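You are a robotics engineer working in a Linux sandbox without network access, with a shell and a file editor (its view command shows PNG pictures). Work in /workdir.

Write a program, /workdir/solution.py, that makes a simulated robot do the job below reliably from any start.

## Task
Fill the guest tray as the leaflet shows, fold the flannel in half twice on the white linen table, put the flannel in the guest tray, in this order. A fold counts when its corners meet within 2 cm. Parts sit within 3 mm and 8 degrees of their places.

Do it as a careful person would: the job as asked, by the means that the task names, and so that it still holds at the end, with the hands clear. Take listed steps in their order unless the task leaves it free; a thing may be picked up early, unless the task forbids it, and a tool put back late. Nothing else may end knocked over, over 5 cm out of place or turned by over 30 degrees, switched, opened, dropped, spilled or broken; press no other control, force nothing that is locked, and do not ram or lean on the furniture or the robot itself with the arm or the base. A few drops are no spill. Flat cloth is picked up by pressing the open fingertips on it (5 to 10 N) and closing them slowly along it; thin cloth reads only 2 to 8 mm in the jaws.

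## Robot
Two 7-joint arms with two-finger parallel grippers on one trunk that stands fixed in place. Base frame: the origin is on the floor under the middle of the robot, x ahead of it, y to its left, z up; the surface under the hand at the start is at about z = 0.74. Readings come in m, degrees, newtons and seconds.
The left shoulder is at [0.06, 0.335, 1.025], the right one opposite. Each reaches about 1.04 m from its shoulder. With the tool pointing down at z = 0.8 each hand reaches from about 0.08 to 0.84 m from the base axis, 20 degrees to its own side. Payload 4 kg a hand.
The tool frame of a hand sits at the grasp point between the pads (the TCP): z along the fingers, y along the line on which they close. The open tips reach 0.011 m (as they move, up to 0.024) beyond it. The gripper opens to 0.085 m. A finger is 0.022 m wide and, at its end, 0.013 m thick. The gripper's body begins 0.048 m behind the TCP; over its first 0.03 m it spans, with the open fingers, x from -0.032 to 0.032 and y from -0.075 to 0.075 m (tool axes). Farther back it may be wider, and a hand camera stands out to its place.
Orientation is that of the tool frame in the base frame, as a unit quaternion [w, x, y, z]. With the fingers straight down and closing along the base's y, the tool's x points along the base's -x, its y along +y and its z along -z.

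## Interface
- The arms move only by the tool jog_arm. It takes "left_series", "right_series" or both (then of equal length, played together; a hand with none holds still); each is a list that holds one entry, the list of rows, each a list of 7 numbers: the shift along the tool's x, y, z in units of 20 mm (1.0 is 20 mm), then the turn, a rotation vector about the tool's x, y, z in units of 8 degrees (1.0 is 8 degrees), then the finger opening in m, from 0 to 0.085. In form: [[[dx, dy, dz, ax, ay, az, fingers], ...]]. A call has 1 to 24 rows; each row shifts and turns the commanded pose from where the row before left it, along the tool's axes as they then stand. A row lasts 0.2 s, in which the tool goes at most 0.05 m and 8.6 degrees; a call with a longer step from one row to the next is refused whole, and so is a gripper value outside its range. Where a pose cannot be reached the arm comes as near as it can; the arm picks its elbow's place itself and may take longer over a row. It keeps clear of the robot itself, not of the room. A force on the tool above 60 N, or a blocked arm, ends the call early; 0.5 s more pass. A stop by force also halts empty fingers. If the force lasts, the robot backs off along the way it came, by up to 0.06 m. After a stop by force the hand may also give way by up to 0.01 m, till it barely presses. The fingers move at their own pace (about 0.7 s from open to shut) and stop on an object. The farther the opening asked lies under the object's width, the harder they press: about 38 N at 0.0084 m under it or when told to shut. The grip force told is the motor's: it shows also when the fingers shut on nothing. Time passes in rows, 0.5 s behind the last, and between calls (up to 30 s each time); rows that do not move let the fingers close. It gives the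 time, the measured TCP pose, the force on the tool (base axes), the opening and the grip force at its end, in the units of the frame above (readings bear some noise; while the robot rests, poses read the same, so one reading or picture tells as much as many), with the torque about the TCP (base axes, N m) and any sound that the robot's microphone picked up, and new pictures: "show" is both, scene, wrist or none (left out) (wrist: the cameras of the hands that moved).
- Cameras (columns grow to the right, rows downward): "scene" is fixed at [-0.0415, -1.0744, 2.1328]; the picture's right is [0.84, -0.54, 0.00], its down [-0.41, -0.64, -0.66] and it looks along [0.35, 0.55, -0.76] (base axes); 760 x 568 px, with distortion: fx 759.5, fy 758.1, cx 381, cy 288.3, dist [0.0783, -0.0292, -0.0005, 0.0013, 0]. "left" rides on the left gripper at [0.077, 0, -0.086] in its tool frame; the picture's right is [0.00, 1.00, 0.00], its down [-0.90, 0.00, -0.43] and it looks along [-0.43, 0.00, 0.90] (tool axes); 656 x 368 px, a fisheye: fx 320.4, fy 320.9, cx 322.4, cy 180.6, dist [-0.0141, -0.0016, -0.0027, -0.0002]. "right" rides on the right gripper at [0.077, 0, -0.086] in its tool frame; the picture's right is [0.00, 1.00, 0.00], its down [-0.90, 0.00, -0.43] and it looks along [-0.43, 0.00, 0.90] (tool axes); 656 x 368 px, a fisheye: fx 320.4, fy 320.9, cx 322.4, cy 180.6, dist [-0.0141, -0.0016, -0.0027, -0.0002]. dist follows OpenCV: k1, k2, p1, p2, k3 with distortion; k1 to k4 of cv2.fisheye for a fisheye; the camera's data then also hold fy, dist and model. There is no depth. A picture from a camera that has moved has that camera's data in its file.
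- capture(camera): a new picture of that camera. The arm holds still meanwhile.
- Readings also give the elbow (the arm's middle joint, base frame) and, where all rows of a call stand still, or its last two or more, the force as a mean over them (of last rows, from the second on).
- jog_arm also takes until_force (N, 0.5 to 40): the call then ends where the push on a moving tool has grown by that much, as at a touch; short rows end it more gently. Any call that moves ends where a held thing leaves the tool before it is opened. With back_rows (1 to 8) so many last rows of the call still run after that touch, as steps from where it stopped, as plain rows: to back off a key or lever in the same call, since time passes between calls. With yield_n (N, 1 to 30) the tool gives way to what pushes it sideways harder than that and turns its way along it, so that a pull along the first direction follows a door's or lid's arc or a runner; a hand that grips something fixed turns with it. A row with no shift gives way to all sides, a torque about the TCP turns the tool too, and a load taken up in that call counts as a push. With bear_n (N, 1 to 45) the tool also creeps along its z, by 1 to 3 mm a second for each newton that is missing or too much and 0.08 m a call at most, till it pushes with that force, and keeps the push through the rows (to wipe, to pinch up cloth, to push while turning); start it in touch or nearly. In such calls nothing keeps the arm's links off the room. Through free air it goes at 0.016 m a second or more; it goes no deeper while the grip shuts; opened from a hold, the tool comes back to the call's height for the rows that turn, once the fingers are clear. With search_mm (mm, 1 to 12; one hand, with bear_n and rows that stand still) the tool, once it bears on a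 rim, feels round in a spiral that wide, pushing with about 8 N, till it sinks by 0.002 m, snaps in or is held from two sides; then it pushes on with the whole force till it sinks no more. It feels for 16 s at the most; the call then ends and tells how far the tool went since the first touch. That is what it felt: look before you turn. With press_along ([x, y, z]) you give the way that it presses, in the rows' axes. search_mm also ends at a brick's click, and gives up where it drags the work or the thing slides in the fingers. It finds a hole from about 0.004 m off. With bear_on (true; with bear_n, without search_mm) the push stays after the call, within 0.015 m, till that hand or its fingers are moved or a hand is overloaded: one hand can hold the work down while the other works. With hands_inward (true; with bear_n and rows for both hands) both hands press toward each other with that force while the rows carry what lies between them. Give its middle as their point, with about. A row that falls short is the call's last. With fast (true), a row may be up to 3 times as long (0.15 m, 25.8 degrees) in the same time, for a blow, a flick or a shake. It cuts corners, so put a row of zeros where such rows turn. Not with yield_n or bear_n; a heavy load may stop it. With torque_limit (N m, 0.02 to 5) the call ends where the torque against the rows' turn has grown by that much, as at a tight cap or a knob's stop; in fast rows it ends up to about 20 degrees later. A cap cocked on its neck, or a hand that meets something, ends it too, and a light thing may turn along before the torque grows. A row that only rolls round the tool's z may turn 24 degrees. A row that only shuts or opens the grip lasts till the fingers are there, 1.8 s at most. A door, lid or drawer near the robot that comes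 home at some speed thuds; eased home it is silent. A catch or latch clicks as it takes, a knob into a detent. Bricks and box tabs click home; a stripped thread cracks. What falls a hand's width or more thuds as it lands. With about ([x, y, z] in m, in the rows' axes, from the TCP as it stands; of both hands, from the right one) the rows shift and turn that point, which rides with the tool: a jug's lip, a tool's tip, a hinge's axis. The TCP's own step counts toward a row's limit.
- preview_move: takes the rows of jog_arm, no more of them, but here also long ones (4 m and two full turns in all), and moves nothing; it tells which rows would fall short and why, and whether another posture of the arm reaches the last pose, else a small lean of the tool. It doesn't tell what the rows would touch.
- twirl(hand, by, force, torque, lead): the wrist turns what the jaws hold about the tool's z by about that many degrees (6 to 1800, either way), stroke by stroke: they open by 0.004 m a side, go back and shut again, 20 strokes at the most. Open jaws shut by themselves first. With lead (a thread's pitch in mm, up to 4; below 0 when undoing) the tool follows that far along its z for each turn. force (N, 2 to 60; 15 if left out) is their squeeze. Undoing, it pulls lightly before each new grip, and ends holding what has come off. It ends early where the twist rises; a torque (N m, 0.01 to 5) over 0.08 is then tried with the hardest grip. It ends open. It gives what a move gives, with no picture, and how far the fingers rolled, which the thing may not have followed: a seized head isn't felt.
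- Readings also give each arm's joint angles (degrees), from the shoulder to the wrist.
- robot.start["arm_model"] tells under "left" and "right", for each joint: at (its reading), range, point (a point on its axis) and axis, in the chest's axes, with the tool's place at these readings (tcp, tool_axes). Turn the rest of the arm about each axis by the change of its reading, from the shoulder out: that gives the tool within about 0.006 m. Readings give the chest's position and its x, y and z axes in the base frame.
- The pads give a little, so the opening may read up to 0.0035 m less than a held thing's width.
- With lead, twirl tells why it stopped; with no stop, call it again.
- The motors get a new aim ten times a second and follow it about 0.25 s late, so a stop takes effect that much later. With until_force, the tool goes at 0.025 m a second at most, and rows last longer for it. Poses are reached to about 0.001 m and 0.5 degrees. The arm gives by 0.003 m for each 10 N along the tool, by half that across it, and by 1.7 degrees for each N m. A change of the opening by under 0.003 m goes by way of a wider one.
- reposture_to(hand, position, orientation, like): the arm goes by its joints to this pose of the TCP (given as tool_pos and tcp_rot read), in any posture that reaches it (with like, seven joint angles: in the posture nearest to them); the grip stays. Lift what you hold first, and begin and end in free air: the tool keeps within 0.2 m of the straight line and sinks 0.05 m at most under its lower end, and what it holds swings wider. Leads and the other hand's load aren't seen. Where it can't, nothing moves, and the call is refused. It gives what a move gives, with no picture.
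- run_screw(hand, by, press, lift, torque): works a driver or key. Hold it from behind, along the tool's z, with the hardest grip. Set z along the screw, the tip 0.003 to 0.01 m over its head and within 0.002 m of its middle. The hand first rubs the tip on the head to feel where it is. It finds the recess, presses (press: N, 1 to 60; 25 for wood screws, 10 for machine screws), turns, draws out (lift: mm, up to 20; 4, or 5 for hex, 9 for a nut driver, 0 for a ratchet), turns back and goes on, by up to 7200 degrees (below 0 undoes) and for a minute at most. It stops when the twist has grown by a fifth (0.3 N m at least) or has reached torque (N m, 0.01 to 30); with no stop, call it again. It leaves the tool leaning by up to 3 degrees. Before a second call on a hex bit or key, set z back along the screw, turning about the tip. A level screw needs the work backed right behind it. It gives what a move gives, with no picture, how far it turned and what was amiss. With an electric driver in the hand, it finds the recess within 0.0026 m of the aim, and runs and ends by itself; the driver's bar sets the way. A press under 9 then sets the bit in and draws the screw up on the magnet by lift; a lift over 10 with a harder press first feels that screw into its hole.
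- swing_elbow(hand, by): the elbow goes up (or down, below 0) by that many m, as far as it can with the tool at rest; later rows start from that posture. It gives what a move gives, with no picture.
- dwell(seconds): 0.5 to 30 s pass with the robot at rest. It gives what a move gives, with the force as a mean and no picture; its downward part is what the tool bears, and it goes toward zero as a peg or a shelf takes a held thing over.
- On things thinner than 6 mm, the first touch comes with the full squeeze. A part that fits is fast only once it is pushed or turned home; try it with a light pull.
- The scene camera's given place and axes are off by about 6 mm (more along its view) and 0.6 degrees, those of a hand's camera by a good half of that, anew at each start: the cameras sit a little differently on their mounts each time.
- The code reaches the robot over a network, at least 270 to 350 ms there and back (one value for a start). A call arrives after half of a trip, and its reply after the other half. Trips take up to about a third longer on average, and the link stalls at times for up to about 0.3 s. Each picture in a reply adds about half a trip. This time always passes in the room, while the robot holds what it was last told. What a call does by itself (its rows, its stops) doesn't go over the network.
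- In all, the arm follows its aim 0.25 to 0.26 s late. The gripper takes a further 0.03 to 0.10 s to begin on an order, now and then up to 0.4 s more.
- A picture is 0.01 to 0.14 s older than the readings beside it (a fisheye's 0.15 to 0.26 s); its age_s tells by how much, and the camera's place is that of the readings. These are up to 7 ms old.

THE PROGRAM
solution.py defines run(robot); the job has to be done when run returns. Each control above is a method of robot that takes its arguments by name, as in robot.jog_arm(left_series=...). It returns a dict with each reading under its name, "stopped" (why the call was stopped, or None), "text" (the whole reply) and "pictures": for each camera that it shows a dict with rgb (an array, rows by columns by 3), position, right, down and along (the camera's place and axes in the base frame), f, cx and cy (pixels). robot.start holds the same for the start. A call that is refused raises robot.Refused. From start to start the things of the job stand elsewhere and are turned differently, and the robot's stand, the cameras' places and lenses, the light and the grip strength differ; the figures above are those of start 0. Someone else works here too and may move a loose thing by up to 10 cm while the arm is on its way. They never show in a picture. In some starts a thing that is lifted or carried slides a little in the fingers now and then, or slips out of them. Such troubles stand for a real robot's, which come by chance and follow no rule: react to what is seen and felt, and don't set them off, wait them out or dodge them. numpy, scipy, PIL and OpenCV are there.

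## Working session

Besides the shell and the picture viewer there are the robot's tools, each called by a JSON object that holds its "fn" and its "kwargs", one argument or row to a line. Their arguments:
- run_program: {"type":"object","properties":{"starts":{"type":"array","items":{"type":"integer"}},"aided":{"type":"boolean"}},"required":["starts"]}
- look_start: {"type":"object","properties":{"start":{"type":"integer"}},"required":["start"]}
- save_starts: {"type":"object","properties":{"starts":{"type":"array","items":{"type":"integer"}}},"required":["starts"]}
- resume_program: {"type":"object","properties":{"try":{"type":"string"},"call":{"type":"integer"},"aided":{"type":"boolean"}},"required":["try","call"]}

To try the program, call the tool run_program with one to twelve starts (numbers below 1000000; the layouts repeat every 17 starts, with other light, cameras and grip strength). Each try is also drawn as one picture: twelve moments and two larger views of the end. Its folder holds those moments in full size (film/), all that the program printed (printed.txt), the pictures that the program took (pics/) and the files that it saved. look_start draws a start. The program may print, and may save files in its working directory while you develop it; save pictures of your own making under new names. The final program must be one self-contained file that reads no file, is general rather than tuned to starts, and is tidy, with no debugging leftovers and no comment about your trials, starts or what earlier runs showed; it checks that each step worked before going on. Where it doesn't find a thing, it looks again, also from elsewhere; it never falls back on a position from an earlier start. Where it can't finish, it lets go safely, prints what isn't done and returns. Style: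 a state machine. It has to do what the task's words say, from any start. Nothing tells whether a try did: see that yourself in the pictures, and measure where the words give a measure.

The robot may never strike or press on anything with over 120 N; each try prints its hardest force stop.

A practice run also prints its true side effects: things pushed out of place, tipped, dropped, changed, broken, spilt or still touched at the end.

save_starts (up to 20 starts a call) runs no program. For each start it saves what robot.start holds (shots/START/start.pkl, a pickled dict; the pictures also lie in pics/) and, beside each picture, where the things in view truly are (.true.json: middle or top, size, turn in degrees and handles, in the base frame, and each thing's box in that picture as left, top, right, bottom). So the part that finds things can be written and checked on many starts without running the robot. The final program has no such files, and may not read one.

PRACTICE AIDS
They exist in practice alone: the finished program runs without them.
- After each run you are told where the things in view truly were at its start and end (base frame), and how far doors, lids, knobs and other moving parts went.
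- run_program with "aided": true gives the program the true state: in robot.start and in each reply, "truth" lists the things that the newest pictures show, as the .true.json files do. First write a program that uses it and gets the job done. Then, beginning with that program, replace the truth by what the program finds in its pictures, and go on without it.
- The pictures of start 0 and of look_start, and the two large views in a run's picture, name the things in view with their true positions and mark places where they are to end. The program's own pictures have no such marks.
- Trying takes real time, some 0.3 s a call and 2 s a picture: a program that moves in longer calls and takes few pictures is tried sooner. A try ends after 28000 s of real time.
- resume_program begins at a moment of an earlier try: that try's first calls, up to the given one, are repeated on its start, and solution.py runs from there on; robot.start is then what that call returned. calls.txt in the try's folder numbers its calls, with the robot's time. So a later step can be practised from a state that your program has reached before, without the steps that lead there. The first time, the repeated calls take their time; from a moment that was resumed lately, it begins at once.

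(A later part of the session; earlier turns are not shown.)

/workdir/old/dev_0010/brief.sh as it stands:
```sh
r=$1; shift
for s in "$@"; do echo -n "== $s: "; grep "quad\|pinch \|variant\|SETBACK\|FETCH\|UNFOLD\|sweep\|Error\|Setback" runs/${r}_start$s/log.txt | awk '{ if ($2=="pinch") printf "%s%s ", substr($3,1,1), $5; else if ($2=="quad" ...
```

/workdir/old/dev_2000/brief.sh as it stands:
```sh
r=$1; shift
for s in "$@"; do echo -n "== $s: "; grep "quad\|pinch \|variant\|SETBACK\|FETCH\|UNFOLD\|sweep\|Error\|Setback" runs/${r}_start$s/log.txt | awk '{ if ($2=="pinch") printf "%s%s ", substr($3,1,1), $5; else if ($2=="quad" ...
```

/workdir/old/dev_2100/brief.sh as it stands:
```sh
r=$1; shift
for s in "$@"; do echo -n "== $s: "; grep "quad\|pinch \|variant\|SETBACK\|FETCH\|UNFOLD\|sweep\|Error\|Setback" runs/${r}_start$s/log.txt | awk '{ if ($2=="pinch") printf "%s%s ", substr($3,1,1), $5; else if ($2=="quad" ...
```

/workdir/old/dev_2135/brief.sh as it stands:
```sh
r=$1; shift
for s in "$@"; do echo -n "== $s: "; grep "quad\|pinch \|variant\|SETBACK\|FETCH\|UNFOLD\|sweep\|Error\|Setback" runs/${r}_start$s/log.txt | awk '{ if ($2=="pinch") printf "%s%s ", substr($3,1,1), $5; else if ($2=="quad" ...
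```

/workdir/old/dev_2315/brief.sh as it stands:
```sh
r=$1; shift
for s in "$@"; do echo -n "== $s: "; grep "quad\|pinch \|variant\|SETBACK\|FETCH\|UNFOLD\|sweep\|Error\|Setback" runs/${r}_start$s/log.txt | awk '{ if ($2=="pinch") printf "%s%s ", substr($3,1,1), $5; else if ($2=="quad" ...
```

```bash
cd /workdir; cat dev/brief.sh; for s in 170 171 172 173 174 176 177 179 183 184 185 186; do echo "== $s $(grep variant runs/059_start$s/log.txt)"; grep -E "quad|FORCED|SETBACK" runs/059_start$s/log.txt | sed -e 's/blunt 0 //' -e 's/  */ /g' | cut -c1-125; done
```

```text
r=$1; shift
for s in "$@"; do echo -n "== $s: "; grep "quad\|  short \|pinch \|variant\|SETBACK\|FETCH\|UNFOLD\|sweep\|Error\|Setback" runs/${r}_start$s/log.txt | awk '{ if ($2=="pinch") printf "%s%s ", substr($3,1,1), $5; else if ($2=="short") printf "[%s%+.0f] ", substr($3,1,1), $4; else if ($2=="quad") {gsub(/[\[\]]/,""); if ($3==0) printf "q0(a%s r%.0f) ", $17, $15; else printf "q%s(%.0f %.0f %.0f %.0f r%.0f) ", $3,$6,$7,$8,$9,$15} else if ($2=="sweep") printf "\n%s\n",$0; else if ($2=="UNFOLD"||$2=="FETCH") printf "\n  %s ",$2; else printf "%s %s %s %s %s %s | ", $2,$3,$4,$5,$6,$7 }'; echo; done
== 170    0.0 variant SLIDE
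 433.3 quad 0 [616.8 223.3] [253.4 233.6 178.3 113.0] yaw 15.5 ragged 18.3 area 0.45 SPREAD
 476.2 quad 0 [529.5 296.9] [263.6 263.4 261.9 266.1] yaw -0.8 ragged 4.3 area 0.98 FOLD_ONCE
 512.0 quad 1 [604.0 300.9] [266.8 133.6 271.0 129.1] yaw -1.3 ragged 6.0 area 0.49 FOLD_AGAIN
 540.9 quad 2 [608.0 367.5] [131.8 136.0 140.8 134.7] yaw -1.1 ragged 4.2 area 0.26 SLIDE
 540.9 FORCED UNFOLD
 579.7 quad 0 [539.0 274.1] [233.7 489.3 194.3 124.9] yaw 16.9 ragged 32.8 area 0.40 SPREAD
 594.5 SETBACK the fingers did not catch the flannel
 603.7 quad 0 [569.5 275.4] [218.8 485.6 174.8 157.4] yaw 14.8 ragged 31.7 area 0.39 SPREAD
 647.5 quad 0 [646.3 293.5] [127.1 175.2 127.0 154.4] yaw 32.4 ragged 17.8 area 0.28 SPREAD
 695.7 quad 0 [559.2 279.7] [91.6 225.4 295.8 229.9] yaw -6.8 ragged 30.1 area 0.54 SPREAD
 740.8 quad 0 [535.7 286.6] [263.3 265.5 264.2 265.1] yaw -8.2 ragged 4.6 area 0.98 FOLD_ONCE
 776.4 quad 1 [604.6 279.2] [266.8 130.1 265.6 131.2] yaw -7.3 ragged 5.4 area 0.49 FOLD_AGAIN
 805.5 quad 2 [613.5 334.5] [129.8 139.7 138.1 131.4] yaw -10.7 ragged 4.2 area 0.25 SLIDE
 837.8 quad 2 [456.2 152.3] [133.6 138.0 136.4 132.3] yaw 16.5 ragged 3.7 area 0.26 STOW
 888.4 quad 2 [530.3 -77.9] [132.3 142.0 142.3 136.0] yaw 12.0 ragged 8.4 area 0.27 INSPECT
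== 171    0.0 variant SLIDE
 499.1 SETBACK the fingers met something on the way to the soap
 609.4 SETBACK the fingers met something on the way to the soap
 671.0 SETBACK the soap is not where it was
 778.7 SETBACK the tray is not where it was
 941.7 SETBACK the fingers met something on the way to the soap
1095.7 SETBACK the fingers met something on the way to the soap
== 172    0.0 variant FOLD_AGAIN
 980.6 SETBACK the fingers met something on the way to the soap
1074.5 SETBACK the fingers met something on the way to the soap
1242.3 quad 0 [539.7 419.7] [258.0 223.6 231.5 107.6] yaw -6.5 ragged 28.2 area 0.49 SPREAD
1295.2 quad 0 [521.0 -294.3] [263.9 263.9 252.4 258.7] yaw -2.2 ragged 10.4 area 0.95 FOLD_ONCE
1332.8 quad 1 [599.8 -305.7] [267.9 131.8 261.1 133.1] yaw -1.2 ragged 4.4 area 0.49 FOLD_AGAIN
1332.8 FORCED UNFOLD
1378.3 quad 0 [623.6 -280.1] [157.2 217.8 82.4 263.9] yaw -22.5 ragged 26.9 area 0.38 SPREAD
1418.7 quad 0 [528.5 -267.8] [294.1 227.6 96.4 314.8] yaw -9.4 ragged 18.2 area 0.63 SPREAD
1464.7 quad 0 [553.7 -303.8] [263.6 267.2 260.4 266.5] yaw 1.2 ragged 5.9 area 0.98 FOLD_ONCE
1504.3 quad 1 [625.9 -304.8] [266.4 126.8 272.1 137.1] yaw 1.4 ragged 7.9 area 0.50 FOLD_AGAIN
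1533.6 quad 2 [626.1 -374.9] [135.1 137.4 148.2 132.3] yaw -0.3 ragged 3.7 area 0.27 SLIDE
1555.8 quad 2 [627.3 -242.0] [136.2 137.7 149.0 131.5] yaw -4.7 ragged 3.2 area 0.27 STOW
1587.1 quad 2 [644.7 1.6] [136.5 140.0 147.4 132.8] yaw -6.1 ragged 3.3 area 0.27 INSPECT
== 173    0.0 variant INSPECT
 439.0 quad 0 [497.3 253.5] [245.8 236.4 77.1 223.0] yaw -12.3 ragged 14.5 area 0.43 SPREAD
 488.3 quad 0 [544.9 -310.7] [268.5 267.7 252.7 263.1] yaw -5.2 ragged 6.6 area 0.97 FOLD_ONCE
 525.0 quad 1 [625.7 -320.2] [269.1 135.9 262.1 134.1] yaw -7.6 ragged 4.3 area 0.50 FOLD_AGAIN
 555.2 quad 2 [610.1 -392.8] [141.1 134.9 146.0 143.4] yaw -5.6 ragged 7.8 area 0.28 SLIDE
 595.5 quad 2 [447.8 -183.5] [140.6 136.4 146.7 140.6] yaw -13.5 ragged 8.0 area 0.28 STOW
 646.6 quad 2 [515.2 57.6] [134.6 138.6 147.4 138.6] yaw -17.7 ragged 6.3 area 0.27 INSPECT
 664.2 FORCED UNFOLD
 715.6 quad 0 [577.7 -325.5] [219.6 248.7 91.9 344.8] yaw -9.7 ragged 21.8 area 0.52 SPREAD
 760.6 quad 0 [531.9 -335.6] [267.8 211.2 264.0 234.0] yaw 1.8 ragged 13.2 area 0.84 SPREAD
 804.4 quad 0 [532.1 -325.9] [266.1 266.8 260.0 267.1] yaw -0.7 ragged 4.4 area 0.98 FOLD_ONCE
 841.0 quad 1 [618.1 -322.9] [268.9 138.1 267.7 130.5] yaw -5.7 ragged 10.1 area 0.50 FOLD_AGAIN
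 869.9 quad 2 [612.1 -394.3] [138.9 144.3 160.2 136.2] yaw -8.9 ragged 13.7 area 0.29 UNFOLD
 907.8 quad 0 [506.6 -323.4] [247.0 80.9 227.0 470.7] yaw -18.5 ragged 35.6 area 0.50 SPREAD
 951.9 quad 0 [538.9 -330.8] [265.2 212.9 262.9 232.3] yaw 2.1 ragged 13.0 area 0.83 SPREAD
 996.5 quad 0 [532.8 -325.8] [263.6 266.9 262.1 268.3] yaw 0.6 ragged 9.6 area 0.99 FOLD_ONCE
1034.8 quad 1 [608.0 -330.9] [267.6 131.7 267.1 130.9] yaw 4.0 ragged 2.7 area 0.49 FOLD_AGAIN
1064.8 quad 2 [613.3 -407.5] [140.3 133.6 145.8 138.9] yaw 4.0 ragged 2.6 area 0.27 SLIDE
1097.8 quad 2 [448.5 -184.4] [140.1 135.6 145.2 136.3] yaw -13.6 ragged 3.1 area 0.27 STOW
1150.0 quad 2 [522.1 63.7] [141.2 138.1 145.9 139.2] yaw -12.8 ragged 3.9 area 0.28 SLIDE
1164.7 quad 2 [518.2 54.4] [145.7 138.2 153.7 136.5] yaw -16.2 ragged 4.2 area 0.29 INSPECT
== 174    0.0 variant FOLD_AGAIN
 473.4 quad 0 [600.2 127.0] [244.8 231.4 179.3 135.3] yaw -13.8 ragged 22.1 area 0.46 SPREAD
 517.0 quad 0 [611.0 205.8] [262.9 261.4 261.9 266.3] yaw -1.9 ragged 8.8 area 0.97 FOLD_ONCE
 552.1 quad 1 [685.4 208.0] [263.8 133.1 274.6 128.2] yaw -5.4 ragged 4.9 area 0.49 FOLD_AGAIN
 552.1 FORCED UNFOLD
 592.9 quad 0 [684.7 186.7] [104.8 289.6 90.8 271.8] yaw 19.4 ragged 14.6 area 0.35 SPREAD
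 607.1 SETBACK reposture_to was refused: it found no way there; nothing moved
 614.9 quad 0 [683.9 186.6] [105.0 287.5 91.3 271.9] yaw 19.5 ragged 13.4 area 0.35 SPREAD
 628.9 SETBACK reposture_to was refused: it found no way there; nothing moved
 637.0 quad 0 [684.3 186.7] [105.3 288.3 92.2 271.6] yaw 19.6 ragged 13.7 area 0.35 SPREAD
 681.2 quad 0 [656.4 156.6] [206.1 228.6 173.3 285.1] yaw 2.9 ragged 20.9 area 0.60 SPREAD
 726.6 quad 0 [644.9 188.8] [261.3 264.0 264.1 266.2] yaw 1.1 ragged 5.2 area 0.98 FOLD_ONCE
 762.8 quad 1 [728.8 189.8] [269.8 136.5 265.6 126.6] yaw 4.0 ragged 8.6 area 0.49 FOLD_AGAIN
 791.3 quad 2 [726.9 246.2] [134.4 136.7 138.6 137.3] yaw 7.1 ragged 3.1 area 0.26 SLIDE
 822.2 quad 2 [587.1 94.1] [135.6 134.6 138.4 137.5] yaw 12.1 ragged 2.1 area 0.26 STOW
 857.0 quad 2 [631.8 -146.2] [135.1 132.0 138.3 139.3] yaw 16.2 ragged 3.8 area 0.26 INSPECT
== 176    0.0 variant INSPECT
 360.5 SETBACK the fingers did not close on the soap
 472.8 quad 0 [595.2 355.8] [254.8 212.0 235.2 113.8] yaw -7.6 ragged 30.5 area 0.47 SPREAD
 521.3 quad 0 [572.1 -348.0] [264.6 263.5 257.8 266.0] yaw 4.9 ragged 7.0 area 0.97 FOLD_ONCE
 558.3 quad 1 [657.6 -343.6] [269.2 132.2 270.4 135.9] yaw 0.3 ragged 6.3 area 0.50 FOLD_AGAIN
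 589.8 quad 2 [656.6 -424.2] [138.4 138.0 150.6 138.2] yaw -0.1 ragged 9.0 area 0.28 SLIDE
 619.9 quad 2 [615.0 -235.0] [137.8 139.2 151.0 137.7] yaw -24.6 ragged 8.6 area 0.28 STOW
 652.2 quad 2 [713.0 -16.3] [135.9 141.5 145.0 137.7] yaw -28.1 ragged 8.1 area 0.27 INSPECT
 714.0 FORCED UNFOLD
 754.1 quad 0 [562.9 -339.1] [295.6 253.0 267.3 130.2] yaw 21.3 ragged 20.2 area 0.58 SPREAD
 798.6 quad 0 [604.4 -333.7] [267.2 263.0 260.1 266.7] yaw 0.1 ragged 5.6 area 0.98 FOLD_ONCE
 834.4 quad 1 [696.8 -329.6] [271.3 135.6 260.5 132.6] yaw -10.8 ragged 3.4 area 0.50 FOLD_AGAIN
 865.5 quad 2 [680.6 -399.2] [136.7 144.0 149.9 139.8] yaw -13.2 ragged 13.0 area 0.28 SLIDE
 896.0 quad 2 [615.1 -232.3] [136.4 145.1 151.7 138.7] yaw -26.4 ragged 12.4 area 0.28 STOW
 927.6 quad 2 [716.7 -6.7] [136.7 152.7 145.9 136.9] yaw -31.1 ragged 11.8 area 0.28 INSPECT
== 177    0.0 variant FOLD_AGAIN
 451.8 quad 0 [528.9 399.6] [233.9 216.0 164.5 131.2] yaw -2.8 ragged 22.9 area 0.42 SPREAD
 499.4 quad 0 [520.0 -183.7] [264.1 261.1 255.7 265.3] yaw 6.5 ragged 6.2 area 0.96 FOLD_ONCE
 537.1 quad 1 [595.7 -175.3] [268.1 131.8 269.9 128.6] yaw 7.3 ragged 3.5 area 0.49 FOLD_AGAIN
 537.1 FORCED UNFOLD
 578.8 quad 0 [623.7 -168.9] [92.5 238.0 66.0 289.5] yaw -17.4 ragged 43.7 area 0.29 SPREAD
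 624.8 quad 0 [614.8 -186.2] [260.6 136.4 259.5 129.5] yaw 1.4 ragged 8.8 area 0.48 SPREAD
 670.0 quad 0 [592.6 -201.5] [278.7 98.0 273.4 252.3] yaw 13.7 ragged 36.2 area 0.62 SPREAD
 689.1 SETBACK stopped in row 6 (left hand): the held thing left the tool; the commanded pose is now the measured one
 700.0 quad 0 [595.1 -210.5] [269.5 109.2 275.1 248.7] yaw 18.6 ragged 34.7 area 0.65 SPREAD
 745.8 quad 0 [544.4 -188.7] [267.3 228.1 256.4 210.5] yaw 4.2 ragged 22.2 area 0.82 SPREAD
 796.6 quad 0 [535.1 -189.6] [265.8 265.5 264.9 267.6] yaw 0.1 ragged 5.4 area 0.99 FOLD_ONCE
 832.3 quad 1 [599.8 -187.6] [268.5 134.3 263.5 128.2] yaw -3.0 ragged 1.7 area 0.49 FOLD_AGAIN
 863.0 quad 2 [597.9 -264.5] [142.6 137.2 150.7 140.2] yaw -3.0 ragged 9.8 area 0.28 SLIDE
 892.1 quad 2 [486.0 -135.4] [144.6 136.4 149.3 140.3] yaw 2.8 ragged 9.2 area 0.28 STOW
 930.2 quad 2 [475.5 109.6] [135.1 141.0 151.3 140.3] yaw -4.1 ragged 9.4 area 0.28 INSPECT
== 179    0.0 variant INSPECT
 252.4 SETBACK stopped in row 7 (right hand): the held thing left the tool; the commanded pose is now the measured one
 590.7 quad 0 [598.8 405.9] [243.9 248.0 187.2 109.4] yaw -6.7 ragged 27.0 area 0.46 SPREAD
 640.0 quad 0 [521.5 -230.9] [262.9 265.2 253.6 263.4] yaw -4.9 ragged 7.4 area 0.96 FOLD_ONCE
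 676.0 quad 1 [599.0 -238.9] [267.7 133.3 261.4 131.8] yaw -4.4 ragged 3.4 area 0.49 FOLD_AGAIN
 706.2 quad 2 [591.0 -319.1] [138.8 137.3 145.4 134.2] yaw -2.4 ragged 4.3 area 0.27 SLIDE
 737.3 quad 2 [450.0 -123.0] [139.5 138.2 146.6 132.8] yaw -7.1 ragged 5.0 area 0.27 STOW
 785.7 quad 2 [486.4 116.2] [131.0 142.7 149.4 133.0] yaw -7.8 ragged 6.6 area 0.27 INSPECT
 840.4 FORCED UNFOLD
 882.0 quad 0 [638.4 -256.7] [94.1 215.0 97.4 264.5] yaw -24.3 ragged 26.8 area 0.30 SPREAD
 926.3 quad 0 [536.4 -232.2] [93.4 218.6 239.1 234.8] yaw 10.8 ragged 24.7 area 0.50 SPREAD
 972.6 quad 0 [590.7 -254.7] [200.2 88.3 273.6 113.4] yaw 9.8 ragged 52.2 area 0.34 SPREAD
1019.6 quad 0 [582.3 -269.5] [268.3 154.3 249.3 179.6] yaw 0.4 ragged 19.7 area 0.60 SPREAD
1062.0 quad 0 [532.1 -249.2] [264.6 226.8 262.4 208.3] yaw -2.0 ragged 19.6 area 0.81 SPREAD
1104.4 quad 0 [519.0 -256.3] [264.5 262.5 256.8 261.9] yaw -2.3 ragged 8.9 area 0.96 FOLD_ONCE
1140.0 quad 1 [594.7 -259.8] [266.1 133.9 263.0 134.9] yaw -3.5 ragged 4.1 area 0.50 FOLD_AGAIN
1169.9 quad 2 [588.4 -336.2] [135.1 141.7 148.4 137.9] yaw -5.5 ragged 6.0 area 0.28 SLIDE
1202.8 quad 2 [449.4 -124.1] [134.5 142.5 148.7 136.8] yaw -10.9 ragged 5.7 area 0.28 STOW
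1251.9 quad 2 [487.0 122.9] [139.2 139.0 149.8 139.2] yaw -12.3 ragged 5.4 area 0.28 SLIDE
1266.2 quad 2 [487.4 117.5] [141.3 138.7 147.2 139.1] yaw -13.1 ragged 4.8 area 0.28 INSPECT
== 183    0.0 variant SLIDE
 218.7 SETBACK the fingers did not close on the jar
 530.8 quad 0 [552.5 370.6] [214.1 208.1 194.9 109.9] yaw 17.1 ragged 23.3 area 0.42 SPREAD
 595.0 quad 0 [529.5 -247.4] [263.6 268.7 256.5 261.7] yaw -0.3 ragged 6.2 area 0.97 FOLD_ONCE
 630.6 quad 1 [605.1 -254.2] [265.4 131.0 265.9 132.7] yaw 0.1 ragged 4.8 area 0.49 FOLD_AGAIN
 660.7 quad 2 [608.2 -328.1] [139.7 133.6 149.6 136.9] yaw 2.3 ragged 4.5 area 0.27 SLIDE
 660.7 FORCED UNFOLD
 700.3 quad 0 [585.0 -242.0] [136.9 246.4 65.8 255.0] yaw -27.3 ragged 22.7 area 0.35 SPREAD
 743.4 quad 0 [688.2 -242.0] [131.3 133.6 127.8 120.0] yaw -10.8 ragged 17.8 area 0.22 SPREAD
 758.5 SETBACK the fingers did not catch the flannel
 782.9 quad 0 [704.2 -249.7] [124.1 132.6 130.7 123.9] yaw -6.6 ragged 18.5 area 0.22 SPREAD
 798.2 SETBACK the fingers did not catch the flannel
 809.7 quad 0 [716.2 -252.8] [121.7 132.2 127.1 126.8] yaw -1.5 ragged 19.7 area 0.22 SPREAD
 825.4 SETBACK the fingers did not catch the flannel
 836.7 quad 0 [729.3 -253.8] [119.7 133.5 125.0 124.5] yaw 3.0 ragged 21.6 area 0.21 SPREAD
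 852.8 SETBACK the fingers did not catch the flannel
 865.6 quad 0 [742.6 -252.7] [112.8 132.6 120.5 120.2] yaw 12.0 ragged 19.3 area 0.20 SPREAD
 909.7 quad 0 [621.1 -244.6] [127.2 198.2 145.0 158.1] yaw -3.0 ragged 15.7 area 0.33 SPREAD
 953.8 quad 0 [548.2 -283.7] [133.0 209.6 137.4 276.0] yaw 8.3 ragged 11.5 area 0.43 SPREAD
 997.8 quad 0 [584.3 -258.0] [205.2 324.6 102.1 245.0] yaw 9.2 ragged 18.4 area 0.55 SPREAD
1039.5 quad 0 [522.0 -280.2] [264.7 266.1 254.5 257.6] yaw -13.9 ragged 4.0 area 0.95 FOLD_ONCE
1076.5 quad 1 [598.9 -295.2] [267.9 134.5 258.0 130.8] yaw -19.7 ragged 2.3 area 0.49 FOLD_AGAIN
1106.1 quad 2 [572.3 -364.5] [134.8 137.6 148.4 144.0] yaw -22.4 ragged 12.1 area 0.28 SLIDE
1133.7 quad 2 [541.3 -200.2] [135.2 136.6 147.3 144.1] yaw 6.4 ragged 11.7 area 0.28 STOW
== 184    0.0 variant SLIDE
 476.2 quad 0 [607.6 294.7] [263.1 210.0 221.1 110.0] yaw 4.3 ragged 25.3 area 0.46 SPREAD
 519.9 quad 0 [515.3 242.3] [263.1 263.9 257.6 260.0] yaw 5.1 ragged 10.5 area 0.96 FOLD_ONCE
 555.8 quad 1 [589.3 248.1] [268.2 134.3 254.6 128.9] yaw 4.3 ragged 8.2 area 0.48 FOLD_AGAIN
 585.2 quad 2 [580.1 308.9] [132.8 130.6 143.8 143.0] yaw 6.1 ragged 6.7 area 0.26 SLIDE
 585.2 FORCED UNFOLD
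 623.1 quad 0 [522.5 235.7] [143.3 344.3 188.8 248.3] yaw 13.9 ragged 26.0 area 0.38 SPREAD
 665.0 quad 0 [594.8 226.4] [162.2 222.1 90.8 269.2] yaw 10.9 ragged 37.5 area 0.38 SPREAD
 706.0 quad 0 [536.4 264.9] [203.9 256.6 139.2 277.3] yaw -0.5 ragged 17.7 area 0.63 SPREAD
 751.4 quad 0 [545.3 241.8] [199.4 259.4 190.0 267.0] yaw 6.8 ragged 3.8 area 0.72 SPREAD
 797.4 quad 0 [530.7 239.8] [233.5 240.5 190.3 205.9] yaw -4.7 ragged 50.9 area 0.67 SPREAD
 814.0 SETBACK the fingers did not catch the flannel
 825.8 quad 0 [532.4 239.8] [228.9 228.2 197.6 211.5] yaw -3.0 ragged 52.1 area 0.68 SPREAD
 872.8 quad 0 [545.2 264.1] [262.7 265.8 259.5 261.3] yaw -0.2 ragged 35.5 area 0.93 SPREAD
 918.1 quad 0 [524.4 244.9] [264.2 263.2 262.2 267.2] yaw 0.2 ragged 7.2 area 0.98 FOLD_ONCE
 955.5 quad 1 [602.6 253.4] [265.4 130.5 271.0 129.0] yaw -3.4 ragged 6.7 area 0.49 FOLD_AGAIN
 985.6 quad 2 [606.9 311.5] [134.2 134.8 147.9 134.7] yaw -4.0 ragged 4.3 area 0.27 SLIDE
1014.8 quad 2 [503.9 199.2] [135.1 135.2 148.6 134.8] yaw 0.6 ragged 5.4 area 0.27 STOW
1056.0 quad 2 [503.5 -41.6] [135.2 139.3 140.9 139.1] yaw 2.0 ragged 6.5 area 0.27 INSPECT
== 185    0.0 variant INSPECT
 443.3 SETBACK stopped in row 13 (right hand): the held thing left the tool; the commanded pose is now the measured one
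 523.5 SETBACK stopped in row 1 (right hand): the held thing left the tool; the commanded pose is now the measured one
 607.2 SETBACK stopped in row 10 (right hand): the held thing left the tool; the commanded pose is now the measured one
 765.8 quad 0 [612.6 371.8] [236.5 254.1 203.7 104.4] yaw 2.7 ragged 26.5 area 0.46 SPREAD
 812.2 quad 0 [634.9 -171.2] [264.1 265.1 263.2 262.0] yaw -9.0 ragged 5.4 area 0.97 FOLD_ONCE
 847.7 quad 1 [720.0 -184.0] [269.2 132.9 265.1 132.5] yaw -15.2 ragged 3.1 area 0.50 FOLD_AGAIN
 877.3 quad 2 [697.1 -253.1] [133.8 134.8 145.4 136.7] yaw -11.9 ragged 3.7 area 0.27 SLIDE
 906.0 quad 2 [609.7 -116.3] [133.8 135.6 146.0 135.6] yaw -1.2 ragged 3.2 area 0.27 STOW
 940.5 quad 2 [614.5 127.0] [137.7 139.4 147.0 137.8] yaw -5.9 ragged 2.6 area 0.28 INSPECT
 967.7 FORCED UNFOLD
1010.0 quad 0 [676.2 -188.1] [132.2 308.5 93.2 246.6] yaw -14.7 ragged 27.4 area 0.39 SPREAD
1054.7 quad 0 [682.7 -229.6] [217.1 267.9 117.9 277.2] yaw 7.9 ragged 19.4 area 0.55 SPREAD
1098.1 quad 0 [643.6 -180.5] [166.4 250.4 190.5 263.7] yaw -6.7 ragged 31.9 area 0.66 SPREAD
1141.5 quad 0 [667.3 -210.2] [202.5 273.5 174.0 261.6] yaw 5.0 ragged 17.2 area 0.69 SPREAD
1184.5 quad 0 [627.2 -200.0] [173.7 239.0 208.0 226.9] yaw -1.5 ragged 24.2 area 0.64 SPREAD
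1227.5 quad 0 [661.3 -203.1] [204.5 271.5 183.3 265.1] yaw 1.5 ragged 14.7 area 0.72 SPREAD
1244.7 SETBACK the fingers did not catch the flannel
1256.0 quad 0 [662.2 -206.9] [201.0 260.5 185.6 260.7] yaw 5.2 ragged 13.8 area 0.70 SPREAD
1302.4 quad 0 [656.2 -189.7] [190.9 264.9 198.4 263.1] yaw -1.4 ragged 14.0 area 0.72 SPREAD
1347.5 quad 0 [641.7 -206.3] [219.8 230.4 205.7 233.2] yaw -0.7 ragged 13.6 area 0.68 SPREAD
1391.8 quad 0 [634.9 -191.6] [208.1 221.7 210.8 235.1] yaw -0.3 ragged 25.5 area 0.68 SPREAD
1437.0 quad 0 [638.1 -226.4] [272.1 224.8 243.6 235.2] yaw 3.6 ragged 27.6 area 0.81 SPREAD
1479.2 quad 0 [632.3 -195.9] [264.8 268.4 265.4 266.5] yaw -0.9 ragged 3.9 area 0.99 FOLD_ONCE
1515.1 quad 1 [717.0 -196.7] [267.9 131.1 268.2 134.9] yaw -4.0 ragged 5.0 area 0.50 FOLD_AGAIN
== 186    0.0 variant FOLD_AGAIN
 450.3 quad 0 [516.8 406.2] [271.1 210.7 205.8 131.1] yaw -25.7 ragged 26.0 area 0.47 SPREAD
 501.3 quad 0 [519.8 -215.8] [264.6 261.3 258.1 263.4] yaw 8.4 ragged 8.8 area 0.96 FOLD_ONCE
 538.2 quad 1 [598.3 -209.4] [267.9 130.9 275.5 135.1] yaw 9.7 ragged 14.4 area 0.50 UNFOLD
 580.6 quad 0 [628.6 -166.1] [146.5 254.7 86.9 268.6] yaw -26.5 ragged 28.6 area 0.43 SPREAD
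 629.6 quad 0 [621.2 -204.8] [288.3 133.7 260.8 132.0] yaw 0.5 ragged 14.8 area 0.50 SPREAD
 674.4 quad 0 [597.3 -228.8] [176.0 174.8 343.9 275.9] yaw 6.7 ragged 34.2 area 0.63 SPREAD
 729.5 quad 0 [550.7 -206.1] [140.3 172.2 297.4 195.7] yaw -3.3 ragged 32.2 area 0.48 SPREAD
 740.8 SETBACK the fingers did not catch the flannel
 753.5 quad 0 [552.9 -207.0] [143.0 167.0 293.8 197.6] yaw 0.0 ragged 32.3 area 0.48 SPREAD
 801.1 quad 0 [579.8 -211.5] [244.3 168.9 332.8 254.1] yaw -18.6 ragged 19.7 area 0.45 SPREAD
 849.3 quad 0 [585.5 -176.5] [265.9 304.8 65.4 281.7] yaw 63.1 ragged 21.7 area 0.53 SPREAD
 894.9 quad 0 [535.8 -184.2] [264.3 234.4 261.9 226.4] yaw 0.1 ragged 20.0 area 0.86 SPREAD
 939.2 quad 0 [534.5 -199.7] [264.2 266.3 263.1 269.2] yaw -0.1 ragged 4.0 area 0.99 FOLD_ONCE
 976.7 quad 1 [611.9 -203.0] [269.5 131.5 263.9 130.2] yaw 0.3 ragged 5.1 area 0.49 FOLD_AGAIN
 976.7 FORCED UNFOLD
1039.1 quad 0 [546.7 -177.3] [262.9 245.1 289.7 121.2] yaw 27.0 ragged 15.0 area 0.65 SPREAD
1083.8 quad 0 [537.5 -201.7] [265.1 231.0 263.4 229.9] yaw 1.0 ragged 21.6 area 0.86 SPREAD
1131.2 quad 0 [506.1 -206.2] [265.0 259.4 257.3 265.9] yaw 2.2 ragged 7.0 area 0.97 FOLD_ONCE
1171.7 quad 1 [583.5 -204.8] [267.6 131.2 264.4 134.8] yaw 0.8 ragged 3.9 area 0.49 FOLD_AGAIN
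1201.2 quad 2 [581.6 -271.1] [138.0 131.0 143.6 139.3] yaw 3.4 ragged 4.7 area 0.27 SLIDE
1232.9 quad 2 [456.1 -102.1] [138.1 133.5 144.4 137.4] yaw -1.3 ragged 2.7 area 0.27 STOW
1284.1 quad 2 [457.6 136.6] [136.1 144.0 149.7 134.1] yaw 8.4 ragged 6.9 area 0.28 SLIDE
1299.2 quad 2 [456.0 134.6] [135.0 138.2 153.7 138.5] yaw 1.2 ragged 6.0 area 0.28 INSPECT
```

```bash
cd /workdir && cat dev/plog.sh; grep -n "plan\|SETBACK\|sightings\|soap" runs/059_start171/log.txt | sed -e 's/  */ /g' | cut -c1-190 | sed -n 8,75p
```

```text
# usage: plog.sh RUN START [from-time] [lines]
grep -v " view \| call [0-9]* .*F\[\|fit check_tray\|fit .*, .*, .*, \|LET_GO\|PUT_BACK\| CHOOSE \| PICK \| SURVEY\|fit find_tray" runs/$1_start$2/log.txt | awk -v t=${3:-0} '$1>=t' | sed 's/  */ /g; s/fit check_part/chk/; s/\[[0-9, ]*,[0-9, ]*\]//; s/np.str_//g; s/ bottle//' | cut -c1-150 | head -${4:-40}
116: 353.5 plan dish left price 1.7 tilt 15 >15 w 0.004 lean 0>0 facing -81>-81 from [526.4 115.3 743.7] to [648.4 175.3 743.7]
131: 402.8 plan soap right price 0.2 tilt 0 >0 w 0.036 lean 0>0 facing 65>99 from [519.9 -331.1 740.0] to [525.5 116.3 743.7]
134: 410.2 fit check_part soap [42] share 0.54 n 79 d [-0.4 -0.9 0.0] [0.0 0.0 -2.1]
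141: 440.1 fit check_part soap [44] share 0.95 n 78 d [0.2 -1.3 0.0] [0.0 0.0 0.1]
143: 440.1 plan soap left price 1.9 tilt 25 >25 w 0.036 lean 0>0 facing -81>-81 from [527.5 114.3 743.7] to [649.9 174.9 757.7]
146: 449.4 fit check_part soap [45] share 0.99 n 75 d [-0.2 1.8 0.0] [0.0 0.0 0.2]
152: 475.8 fit check_part soap [47] share 1.00 n 78 d [-0.2 -1.6 0.0] [0.0 0.0 -0.4]
164: 485.6 fit check_part soap [48, 49, 50] share 0.79 n 193 d [-3.3 -0.1 -0.0] [-0.0 0.0 0.6]
166: 485.6 plan soap left price 2.3 tilt 35 >35 w 0.036 lean 0>0 facing -81>-81 from [646.4 173.2 757.7] to [649.9 174.9 757.7]
169: 492.2 fit check_part soap [51] share 0.99 n 78 d [0.2 0.1 -0.0] [-0.0 0.0 -0.5]
171: 499.1 SETBACK the fingers met something on the way to the soap
184: 546.6 sightings soap [53, 54, 55, 56, 57, 58] 13s [647.8 181.8 757.0] lean 0 [878.6 214.2 751.0] lean 0
188: 576.6 sightings soap [59, 60, 61] 6s [646.8 173.1 771.0] lean 0
200: 595.9 plan soap left price 2.8 tilt 35 >35 w 0.036 lean 0>0 facing -81>-81 from [647.8 172.6 760.0] to [649.8 175.1 757.7]
203: 602.6 fit check_part soap [65] share 0.95 n 79 d [-0.7 0.6 0.0] [0.0 0.0 -0.8]
205: 609.4 SETBACK the fingers met something on the way to the soap
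229: 666.0 plan soap left price 1.5 tilt 25 >25 w 0.036 lean 0>0 facing -28>-81 from [875.5 206.8 740.0] to [648.6 175.5 757.7]
232: 671.0 fit check_part soap [76] share 0.23 n 74 d [-3.2 -2.3 0.0] [0.0 0.0 3.4]
233: 671.0 SETBACK the soap is not where it was
245: 708.4 sightings soap [78, 79, 80, 81, 82, 83] 14s [647.0 172.4 769.0] lean 0 [881.9 212.6 751.0] lean 0
249: 739.6 sightings soap [84, 85, 86] 6s [646.7 173.2 771.0] lean 0
261: 758.8 plan soap left price 2.7 tilt 25 >25 w 0.036 lean 0>0 facing -81>-81 from [648.1 172.9 760.0] to [648.6 175.4 757.7]
264: 765.8 fit check_part soap [90] share 0.93 n 80 d [-1.3 0.0 0.0] [0.0 0.0 0.0]
269: 778.7 SETBACK the tray is not where it was
284: 836.3 sightings soap [93, 94, 95, 96, 97, 98] 13s [646.9 183.4 757.0] lean 0 [850.2 184.2 758.0] lean 90
288: 865.9 sightings soap [99, 100, 101] 6s [645.9 175.5 771.0] lean 0
299: 884.8 fit check_part soap [102, 103, 104] share 0.89 n 193 d [-1.3 0.2 -0.0] [0.0 0.0 -0.2]
301: 884.8 plan soap left price 1.8 tilt 25 >25 w 0.036 lean 0>0 facing -80>-81 from [645.4 174.8 760.0] to [648.4 175.1 757.7]
304: 891.6 fit check_part soap [105] share 0.94 n 80 d [0.7 0.7 -0.0] [0.0 0.0 -1.1]
312: 917.7 fit check_part soap [107] share 0.99 n 78 d [-0.9 -1.9 0.0] [-0.0 0.0 0.0]
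324: 927.6 fit check_part soap [108, 109, 110] share 0.92 n 193 d [-3.2 -0.5 0.0] [-0.0 -0.0 0.4]
326: 927.6 plan soap left price 1.9 tilt 25 >25 w 0.036 lean 0>0 facing -80>-81 from [644.3 172.9 757.7] to [648.4 175.3 757.7]
329: 934.9 fit check_part soap [111] share 1.00 n 79 d [0.8 0.2 0.0] [-0.0 0.0 -0.1]
331: 941.7 SETBACK the fingers met something on the way to the soap
344: 990.4 sightings soap [113, 114, 115, 116, 117, 118] 12s [647.1 184.5 753.4] lean 0 [862.8 202.2 753.9] lean 90
348:1020.2 sightings soap [119, 120, 121] 7s [645.9 173.4 771.0] lean 0
360:1039.8 plan soap left price 2.4 tilt 35 >35 w 0.036 lean 0>0 facing -81>-81 from [646.7 172.6 760.0] to [648.4 175.3 757.7]
363:1046.2 fit check_part soap [125] share 0.87 n 79 d [-1.1 0.6 0.0] [0.0 0.0 0.9]
372:1072.2 fit check_part soap [127] share 1.00 n 77 d [-0.2 0.9 -0.0] [0.0 -0.0 -0.5]
384:1082.1 fit check_part soap [128, 129, 130] share 0.90 n 191 d [-3.6 0.1 -0.0] [0.0 0.0 0.5]
386:1082.1 plan soap left price 2.1 tilt 25 >25 w 0.036 lean 0>0 facing -81>-81 from [644.8 176.1 757.7] to [648.7 175.2 757.7]
389:1088.9 fit check_part soap [131] share 1.00 n 79 d [0.7 -0.1 0.0] [0.0 -0.0 -0.0]
391:1095.7 SETBACK the fingers met something on the way to the soap
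```

```bash
cd /workdir && grep -n "plan\|SETBACK\|sightings" runs/059_start172/log.txt | sed -e 's/  */ /g' | cut -c1-190 | sed -n 1,60p
```

```text
27: 74.8 plan blue bottle right price 0.0 tilt 0 >0 w 0.028 lean 0>0 facing 20>25 from [462.1 -316.8 740.0] to [452.5 -29.2 746.0]
39: 116.3 plan green bottle right price 0.4 tilt 15 >15 w 0.028 lean 0>0 facing 0>-5 from [771.4 -248.7 740.0] to [414.1 8.3 746.0]
51: 151.5 plan orange bottle right price 0.2 tilt 0 >0 w 0.028 lean 0>0 facing 30>35 from [713.4 -203.1 740.0] to [408.2 -59.9 746.0]
63: 186.1 plan jar right price 0.9 tilt 15 >15 w 0.048 lean 0>0 facing 40>35 from [437.9 -388.1 740.0] to [436.8 69.6 746.0]
75: 220.7 plan lid right price 0.0 tilt 0 >0 w 0.017 lean 0>0 facing 20>35 from [642.6 -323.9 740.0] to [436.8 70.7 784.0]
87: 255.3 plan tumbler right price 0.0 tilt 0 >0 w 0.056 lean 0>0 facing 30>35 from [476.0 -194.0 740.0] to [520.3 53.8 746.0]
99: 289.2 plan dish right price 1.8 tilt 15 >15 w 0.004 lean 0>0 facing 41>85 from [612.5 -217.2 738.0] to [512.8 -38.3 746.0]
112: 323.8 plan soap right price 1.9 tilt 25 >25 w 0.036 lean 0>0 facing 40>85 from [560.1 -342.8 740.0] to [511.8 -38.1 760.0]
125: 364.2 sightings soap [42, 43, 44] 6s [509.2 -36.9 771.0] lean 0
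127: 364.2 plan blue bottle right price 0.1 tilt 0 >0 w 0.028 lean 0>0 facing -5>15 from [453.6 -29.4 746.0] to [644.3 -8.7 746.0]
139: 402.8 plan blue bottle right price 0.1 tilt 0 >0 w 0.028 lean 0>0 facing 15>-5 from [644.3 -9.5 746.0] to [453.3 -29.1 746.0]
151: 436.6 plan blue bottle right price 0.1 tilt 0 >0 w 0.028 lean 0>0 facing -5>15 from [454.5 -29.0 746.0] to [644.4 -8.5 746.0]
163: 469.5 plan blue bottle right price 0.1 tilt 0 >0 w 0.028 lean 0>0 facing 15>-5 from [643.3 -8.1 746.0] to [453.4 -29.0 746.0]
175: 503.4 plan blue bottle right price 0.1 tilt 0 >0 w 0.028 lean 0>0 facing -5>15 from [454.1 -28.7 746.0] to [644.5 -8.8 746.0]
187: 536.5 plan blue bottle right price 0.1 tilt 0 >0 w 0.028 lean 0>0 facing 15>-5 from [644.8 -9.4 746.0] to [453.4 -29.2 746.0]
199: 569.9 plan blue bottle right price 0.1 tilt 0 >0 w 0.028 lean 0>0 facing -5>15 from [454.5 -28.9 746.0] to [644.7 -8.7 746.0]
211: 602.1 plan blue bottle right price 0.1 tilt 0 >0 w 0.028 lean 0>0 facing 15>-5 from [643.6 -9.1 746.0] to [453.4 -29.0 746.0]
223: 634.9 plan blue bottle right price 0.1 tilt 0 >0 w 0.028 lean 0>0 facing -5>15 from [454.5 -29.1 746.0] to [644.4 -8.7 746.0]
235: 667.4 plan blue bottle right price 0.1 tilt 0 >0 w 0.028 lean 0>0 facing 15>-5 from [643.2 -8.5 746.0] to [453.4 -29.3 746.0]
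247: 701.1 plan blue bottle right price 0.1 tilt 0 >0 w 0.028 lean 0>0 facing -5>15 from [454.5 -28.3 746.0] to [644.6 -8.4 746.0]
259: 734.6 plan blue bottle right price 0.1 tilt 0 >0 w 0.028 lean 0>0 facing 15>-5 from [645.0 -9.3 746.0] to [453.3 -29.0 746.0]
271: 767.6 plan blue bottle right price 0.1 tilt 0 >0 w 0.028 lean 0>0 facing -5>15 from [453.8 -29.3 746.0] to [644.0 -8.7 746.0]
283: 800.6 plan blue bottle right price 0.1 tilt 0 >0 w 0.028 lean 0>0 facing 15>-5 from [643.7 -8.2 746.0] to [453.6 -29.2 746.0]
295: 833.7 plan blue bottle right price 0.1 tilt 0 >0 w 0.028 lean 0>0 facing -5>15 from [454.3 -29.1 746.0] to [644.8 -8.8 746.0]
307: 866.9 plan blue bottle right price 0.1 tilt 0 >0 w 0.028 lean 0>0 facing 15>-5 from [643.5 -8.8 746.0] to [453.5 -28.9 746.0]
319: 899.8 plan blue bottle right price 0.1 tilt 0 >0 w 0.028 lean 0>0 facing -5>15 from [454.4 -28.3 746.0] to [644.7 -8.6 746.0]
331: 932.5 plan blue bottle right price 0.1 tilt 0 >0 w 0.028 lean 0>0 facing 15>-5 from [644.7 -8.1 746.0] to [453.5 -29.0 746.0]
343: 967.0 plan soap right price 6.7 tilt 45 >45 w 0.036 lean 0>0 facing 86>85 from [509.6 -36.5 760.0] to [644.8 -8.4 746.0]
348: 980.6 SETBACK the fingers met something on the way to the soap
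359:1009.1 sightings soap [101, 102, 103, 104, 105, 106] 13s [507.6 -35.8 769.0] lean 0
363:1034.0 sightings soap [107, 108, 109] 6s [509.4 -36.8 771.0] lean 0
375:1052.2 plan soap right price 6.8 tilt 45 >45 w 0.036 lean 0>0 facing 85>85 from [509.4 -36.4 760.0] to [644.5 -8.6 746.0]
381:1074.5 SETBACK the fingers met something on the way to the soap
393:1111.2 sightings soap [115, 116, 117, 118, 119, 120] 12s [508.2 -35.9 769.0] lean 0
397:1135.5 sightings soap [121, 122, 123] 7s [509.4 -36.7 771.0] lean 0
409:1154.6 plan soap right price 6.7 tilt 45 >45 w 0.036 lean 0>0 facing 85>85 from [509.5 -36.6 760.0] to [644.5 -8.6 746.0]
423:1196.6 plan soap right price 1.4 tilt 25 >25 w 0.036 lean 0>0 facing 85>85 from [642.6 -7.6 746.0] to [511.8 -38.2 760.0]
```

```bash
cd /workdir && sed -n 100,172p runs/059_start171/log.txt | grep -v " view " | sed -e 's/  */ /g' | cut -c1-170; grep "fit survey" runs/059_start171/log.txt; grep "check_tray" runs/059_start171/log.txt | sed -e 's/  */ /g' | head -20
```

```text
 316.2 fit check_tray tray [35] share 1.00 n 234 d [-0.4 0.2 -0.0] [0.0 0.0 -0.1]
 316.2 fit check_part tumbler [35] share 0.86 n 94 d [0.4 0.2 -0.0] [-0.0 -0.0 0.0]
 316.2 CHOOSE call 112
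 316.2 plan dish right price 0.4 tilt 0 >0 w 0.056 lean 0>0 facing -26>99 from [516.6 -69.1 738.0] to [526.5 116.5 743.7]
 316.2 PICK call 112
 321.5 fit check_part dish [36] share 0.71 n 234 d [-0.1 0.5 0.0] [0.0 0.0 -0.1]
 333.3 call 118 r [517.0 -70.3 886.4] F[0.3, -0.4, -2.6] T[-0.02, 0.0, 0.0] gap 56.1
 333.3 PLACE call 118
 339.9 fit check_tray tray [37] share 0.95 n 196 d [0.5 -0.8 -0.0] [0.0 0.0 0.1]
 347.6 call 123 the force on the tool change r [527.0 115.7 783.6] F[0.9, -0.4, 0.8] T[0.05, 0.04, -0.01] gap 56.1
 353.5 fit check_tray tray [38] share 0.96 n 246 d [0.1 0.1 0.0] [0.0 0.0 0.0]
 353.5 fit check_part dish [38] share 0.86 n 235 d [-0.7 -0.3 0.0] [0.0 0.0 -0.1]
 353.5 CHOOSE call 126
 353.5 plan dish left price 1.7 tilt 15 >15 w 0.004 lean 0>0 facing -81>-81 from [526.4 115.3 743.7] to [648.4 175.3 743.7]
 353.5 PICK call 126
 363.9 fit check_part dish [39] share 0.77 n 227 d [0.3 1.9 0.0] [0.0 0.0 0.7]
 375.6 PLACE call 133
 377.9 fit check_tray tray [40] share 0.72 n 202 d [-1.8 0.9 0.0] [0.0 0.0 0.2]
 387.8 call 138 l [619.1 191.4 799.3] F[-1.0, 0.0, 5.3] T[0.0, 0.08, -0.01] gap 4.0
 392.1 call 140 l [619.0 191.5 799.0] F[-1.1, -0.5, 6.1] T[0.08, 0.11, 0.02] gap 4.0
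 396.4 call 142 l [620.4 191.4 786.6] F[-0.1, 1.8, 6.4] T[0.05, -0.04, -0.05] gap 4.0
 398.3 call 143 l [619.3 190.7 786.2] F[-0.8, 1.4, 5.1] T[0.07, 0.0, 0.0] gap 10.5
 402.8 fit check_tray tray [41] share 0.76 n 233 d [0.2 0.2 0.0] [0.0 0.0 0.0]
 402.8 fit check_part dish [41] share 0.81 n 230 d [2.7 -0.7 0.0] [-0.0 -0.0 0.3]
 402.8 CHOOSE call 145
 402.8 plan soap right price 0.2 tilt 0 >0 w 0.036 lean 0>0 facing 65>99 from [519.9 -331.1 740.0] to [525.5 116.3 743.7]
 402.8 PICK call 145
 410.2 fit check_part soap [42] share 0.54 n 79 d [-0.4 -0.9 0.0] [0.0 0.0 -2.1]
 421.9 PLACE call 152
 425.9 fit check_tray tray [43] share 0.96 n 188 d [1.9 -1.4 0.0] [0.0 0.0 -0.2]
 434.1 call 156 the force on the tool change r [528.2 115.1 781.2] F[-0.1, 0.2, 1.4] T[0.0, 0.01, 0.05] gap 35.8
 440.1 fit check_tray tray [44] share 0.95 n 238 d [-0.1 0.3 0.0] [0.0 0.0 -0.0]
 440.1 fit check_part soap [44] share 0.95 n 78 d [0.2 -1.3 0.0] [0.0 0.0 0.1]
 440.1 CHOOSE call 159
 440.1 plan soap left price 1.9 tilt 25 >25 w 0.036 lean 0>0 facing -81>-81 from [527.5 114.3 743.7] to [649.9 174.9 757.7]
 440.1 PICK call 159
 449.4 fit check_part soap [45] share 0.99 n 75 d [-0.2 1.8 0.0] [0.0 0.0 0.2]
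 460.4 PLACE call 166
 462.9 fit check_tray tray [46] share 0.67 n 233 d [-2.0 -1.1 0.0] [0.0 0.0 0.5]
 475.8 fit check_tray tray [47] share 0.62 n 296 d [-0.3 0.6 0.0] [0.0 0.0 0.3]
 475.8 fit check_part soap [47] share 1.00 n 78 d [-0.2 -1.6 0.0] [0.0 0.0 -0.4]
 475.8 CHOOSE call 173
 475.8 INSPECT call 173
 485.6 fit check_tray tray [48, 49, 50] share 0.75 n 737 d [2.6 0.2 0.0] [0.0 0.0 -0.4]
 485.6 fit check_part orange bottle [48, 49, 50] share 0.65 n 193 d [0.6 0.3 -0.0] [-0.0 0.0 0.0]
 485.6 fit check_part green bottle [48, 49, 50] share 0.57 n 193 d [1.2 0.5 -0.0] [0.0 0.0 0.0]
 485.6 fit check_part blue bottle [48, 49, 50] share 0.52 n 182 d [0.1 -0.0 0.0] [-0.0 0.0 0.0]
 485.6 fit check_part lid [48, 49, 50] share 0.63 n 256 d [0.1 -0.1 0.0] [0.0 -0.0 0.0]
 485.6 fit check_part tumbler [48, 49, 50] share 0.46 n 270 d [-0.1 -1.1 0.0] [-0.0 -0.0 -0.0]
 485.6 fit check_part soap [48, 49, 50] share 0.79 n 193 d [-3.3 -0.1 -0.0] [-0.0 0.0 0.6]
 485.6 CHOOSE call 176
 485.6 plan soap left price 2.3 tilt 35 >35 w 0.036 lean 0>0 facing -81>-81 from [646.4 173.2 757.7] to [649.9 174.9 757.7]
 485.6 PICK call 176
 492.2 fit check_part soap [51] share 0.99 n 78 d [0.2 0.1 -0.0] [-0.0 0.0 -0.5]
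 499.1 call 179 the force on the tool change l [643.6 195.1 794.7] F[-1.0, -0.6, 0.6] T[-0.03, 0.0, -0.01] gap 53.9
 499.1 SETBACK the fingers met something on the way to the soap
 499.1 LET_GO call 179
  45.3   fit survey tray [1, 3, 4, 5, 6] share 0.96 n 1891 d [0.9 -5.0 -0.7] [0.0 0.0 0.5]
  45.3   fit survey tray [0, 2, 7, 8, 9, 10] share 0.93 n 1377 d [0.9 -4.9 -2.3] [0.0 0.0 0.1]
 53.6 fit check_tray tray [11] share 0.90 n 388 d [0.4 0.1 0.0] [0.0 0.0 0.3]
 111.9 fit check_tray tray [19] share 1.00 n 91 d [-0.2 -0.3 0.0] [0.0 0.0 -0.4]
 138.2 fit check_tray tray [20] share 1.00 n 261 d [-0.2 0.4 0.0] [0.0 0.0 -0.4]
 157.6 fit check_tray tray [22] share 0.98 n 81 d [0.2 -0.2 0.0] [0.0 0.0 0.1]
 174.4 fit check_tray tray [23] share 0.99 n 195 d [-0.4 0.2 0.0] [0.0 0.0 0.0]
 192.4 fit check_tray tray [25] share 1.00 n 132 d [0.8 -0.8 0.0] [0.0 0.0 0.1]
 208.6 fit check_tray tray [26] share 1.00 n 163 d [-0.1 0.7 0.0] [0.0 0.0 -0.1]
 228.7 fit check_tray tray [28] share 0.98 n 192 d [-0.6 -0.5 0.0] [0.0 0.0 0.2]
 244.8 fit check_tray tray [29] share 0.99 n 254 d [0.1 0.3 0.0] [0.0 0.0 -0.0]
 264.2 fit check_tray tray [31] share 0.98 n 149 d [0.3 -0.1 0.0] [0.0 0.0 -0.0]
 278.6 fit check_tray tray [32] share 0.98 n 175 d [-0.1 0.2 0.0] [0.0 0.0 -0.0]
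 298.8 fit check_tray tray [34] share 0.99 n 179 d [-0.1 -0.2 0.0] [0.0 0.0 0.0]
 316.2 fit check_tray tray [35] share 1.00 n 234 d [-0.4 0.2 -0.0] [0.0 0.0 -0.1]
 339.9 fit check_tray tray [37] share 0.95 n 196 d [0.5 -0.8 -0.0] [0.0 0.0 0.1]
 353.5 fit check_tray tray [38] share 0.96 n 246 d [0.1 0.1 0.0] [0.0 0.0 0.0]
 377.9 fit check_tray tray [40] share 0.72 n 202 d [-1.8 0.9 0.0] [0.0 0.0 0.2]
 402.8 fit check_tray tray [41] share 0.76 n 233 d [0.2 0.2 0.0] [0.0 0.0 0.0]
 425.9 fit check_tray tray [43] share 0.96 n 188 d [1.9 -1.4 0.0] [0.0 0.0 -0.2]
 440.1 fit check_tray tray [44] share 0.95 n 238 d [-0.1 0.3 0.0] [0.0 0.0 -0.0]
 462.9 fit check_tray tray [46] share 0.67 n 233 d [-2.0 -1.1 0.0] [0.0 0.0 0.5]
```

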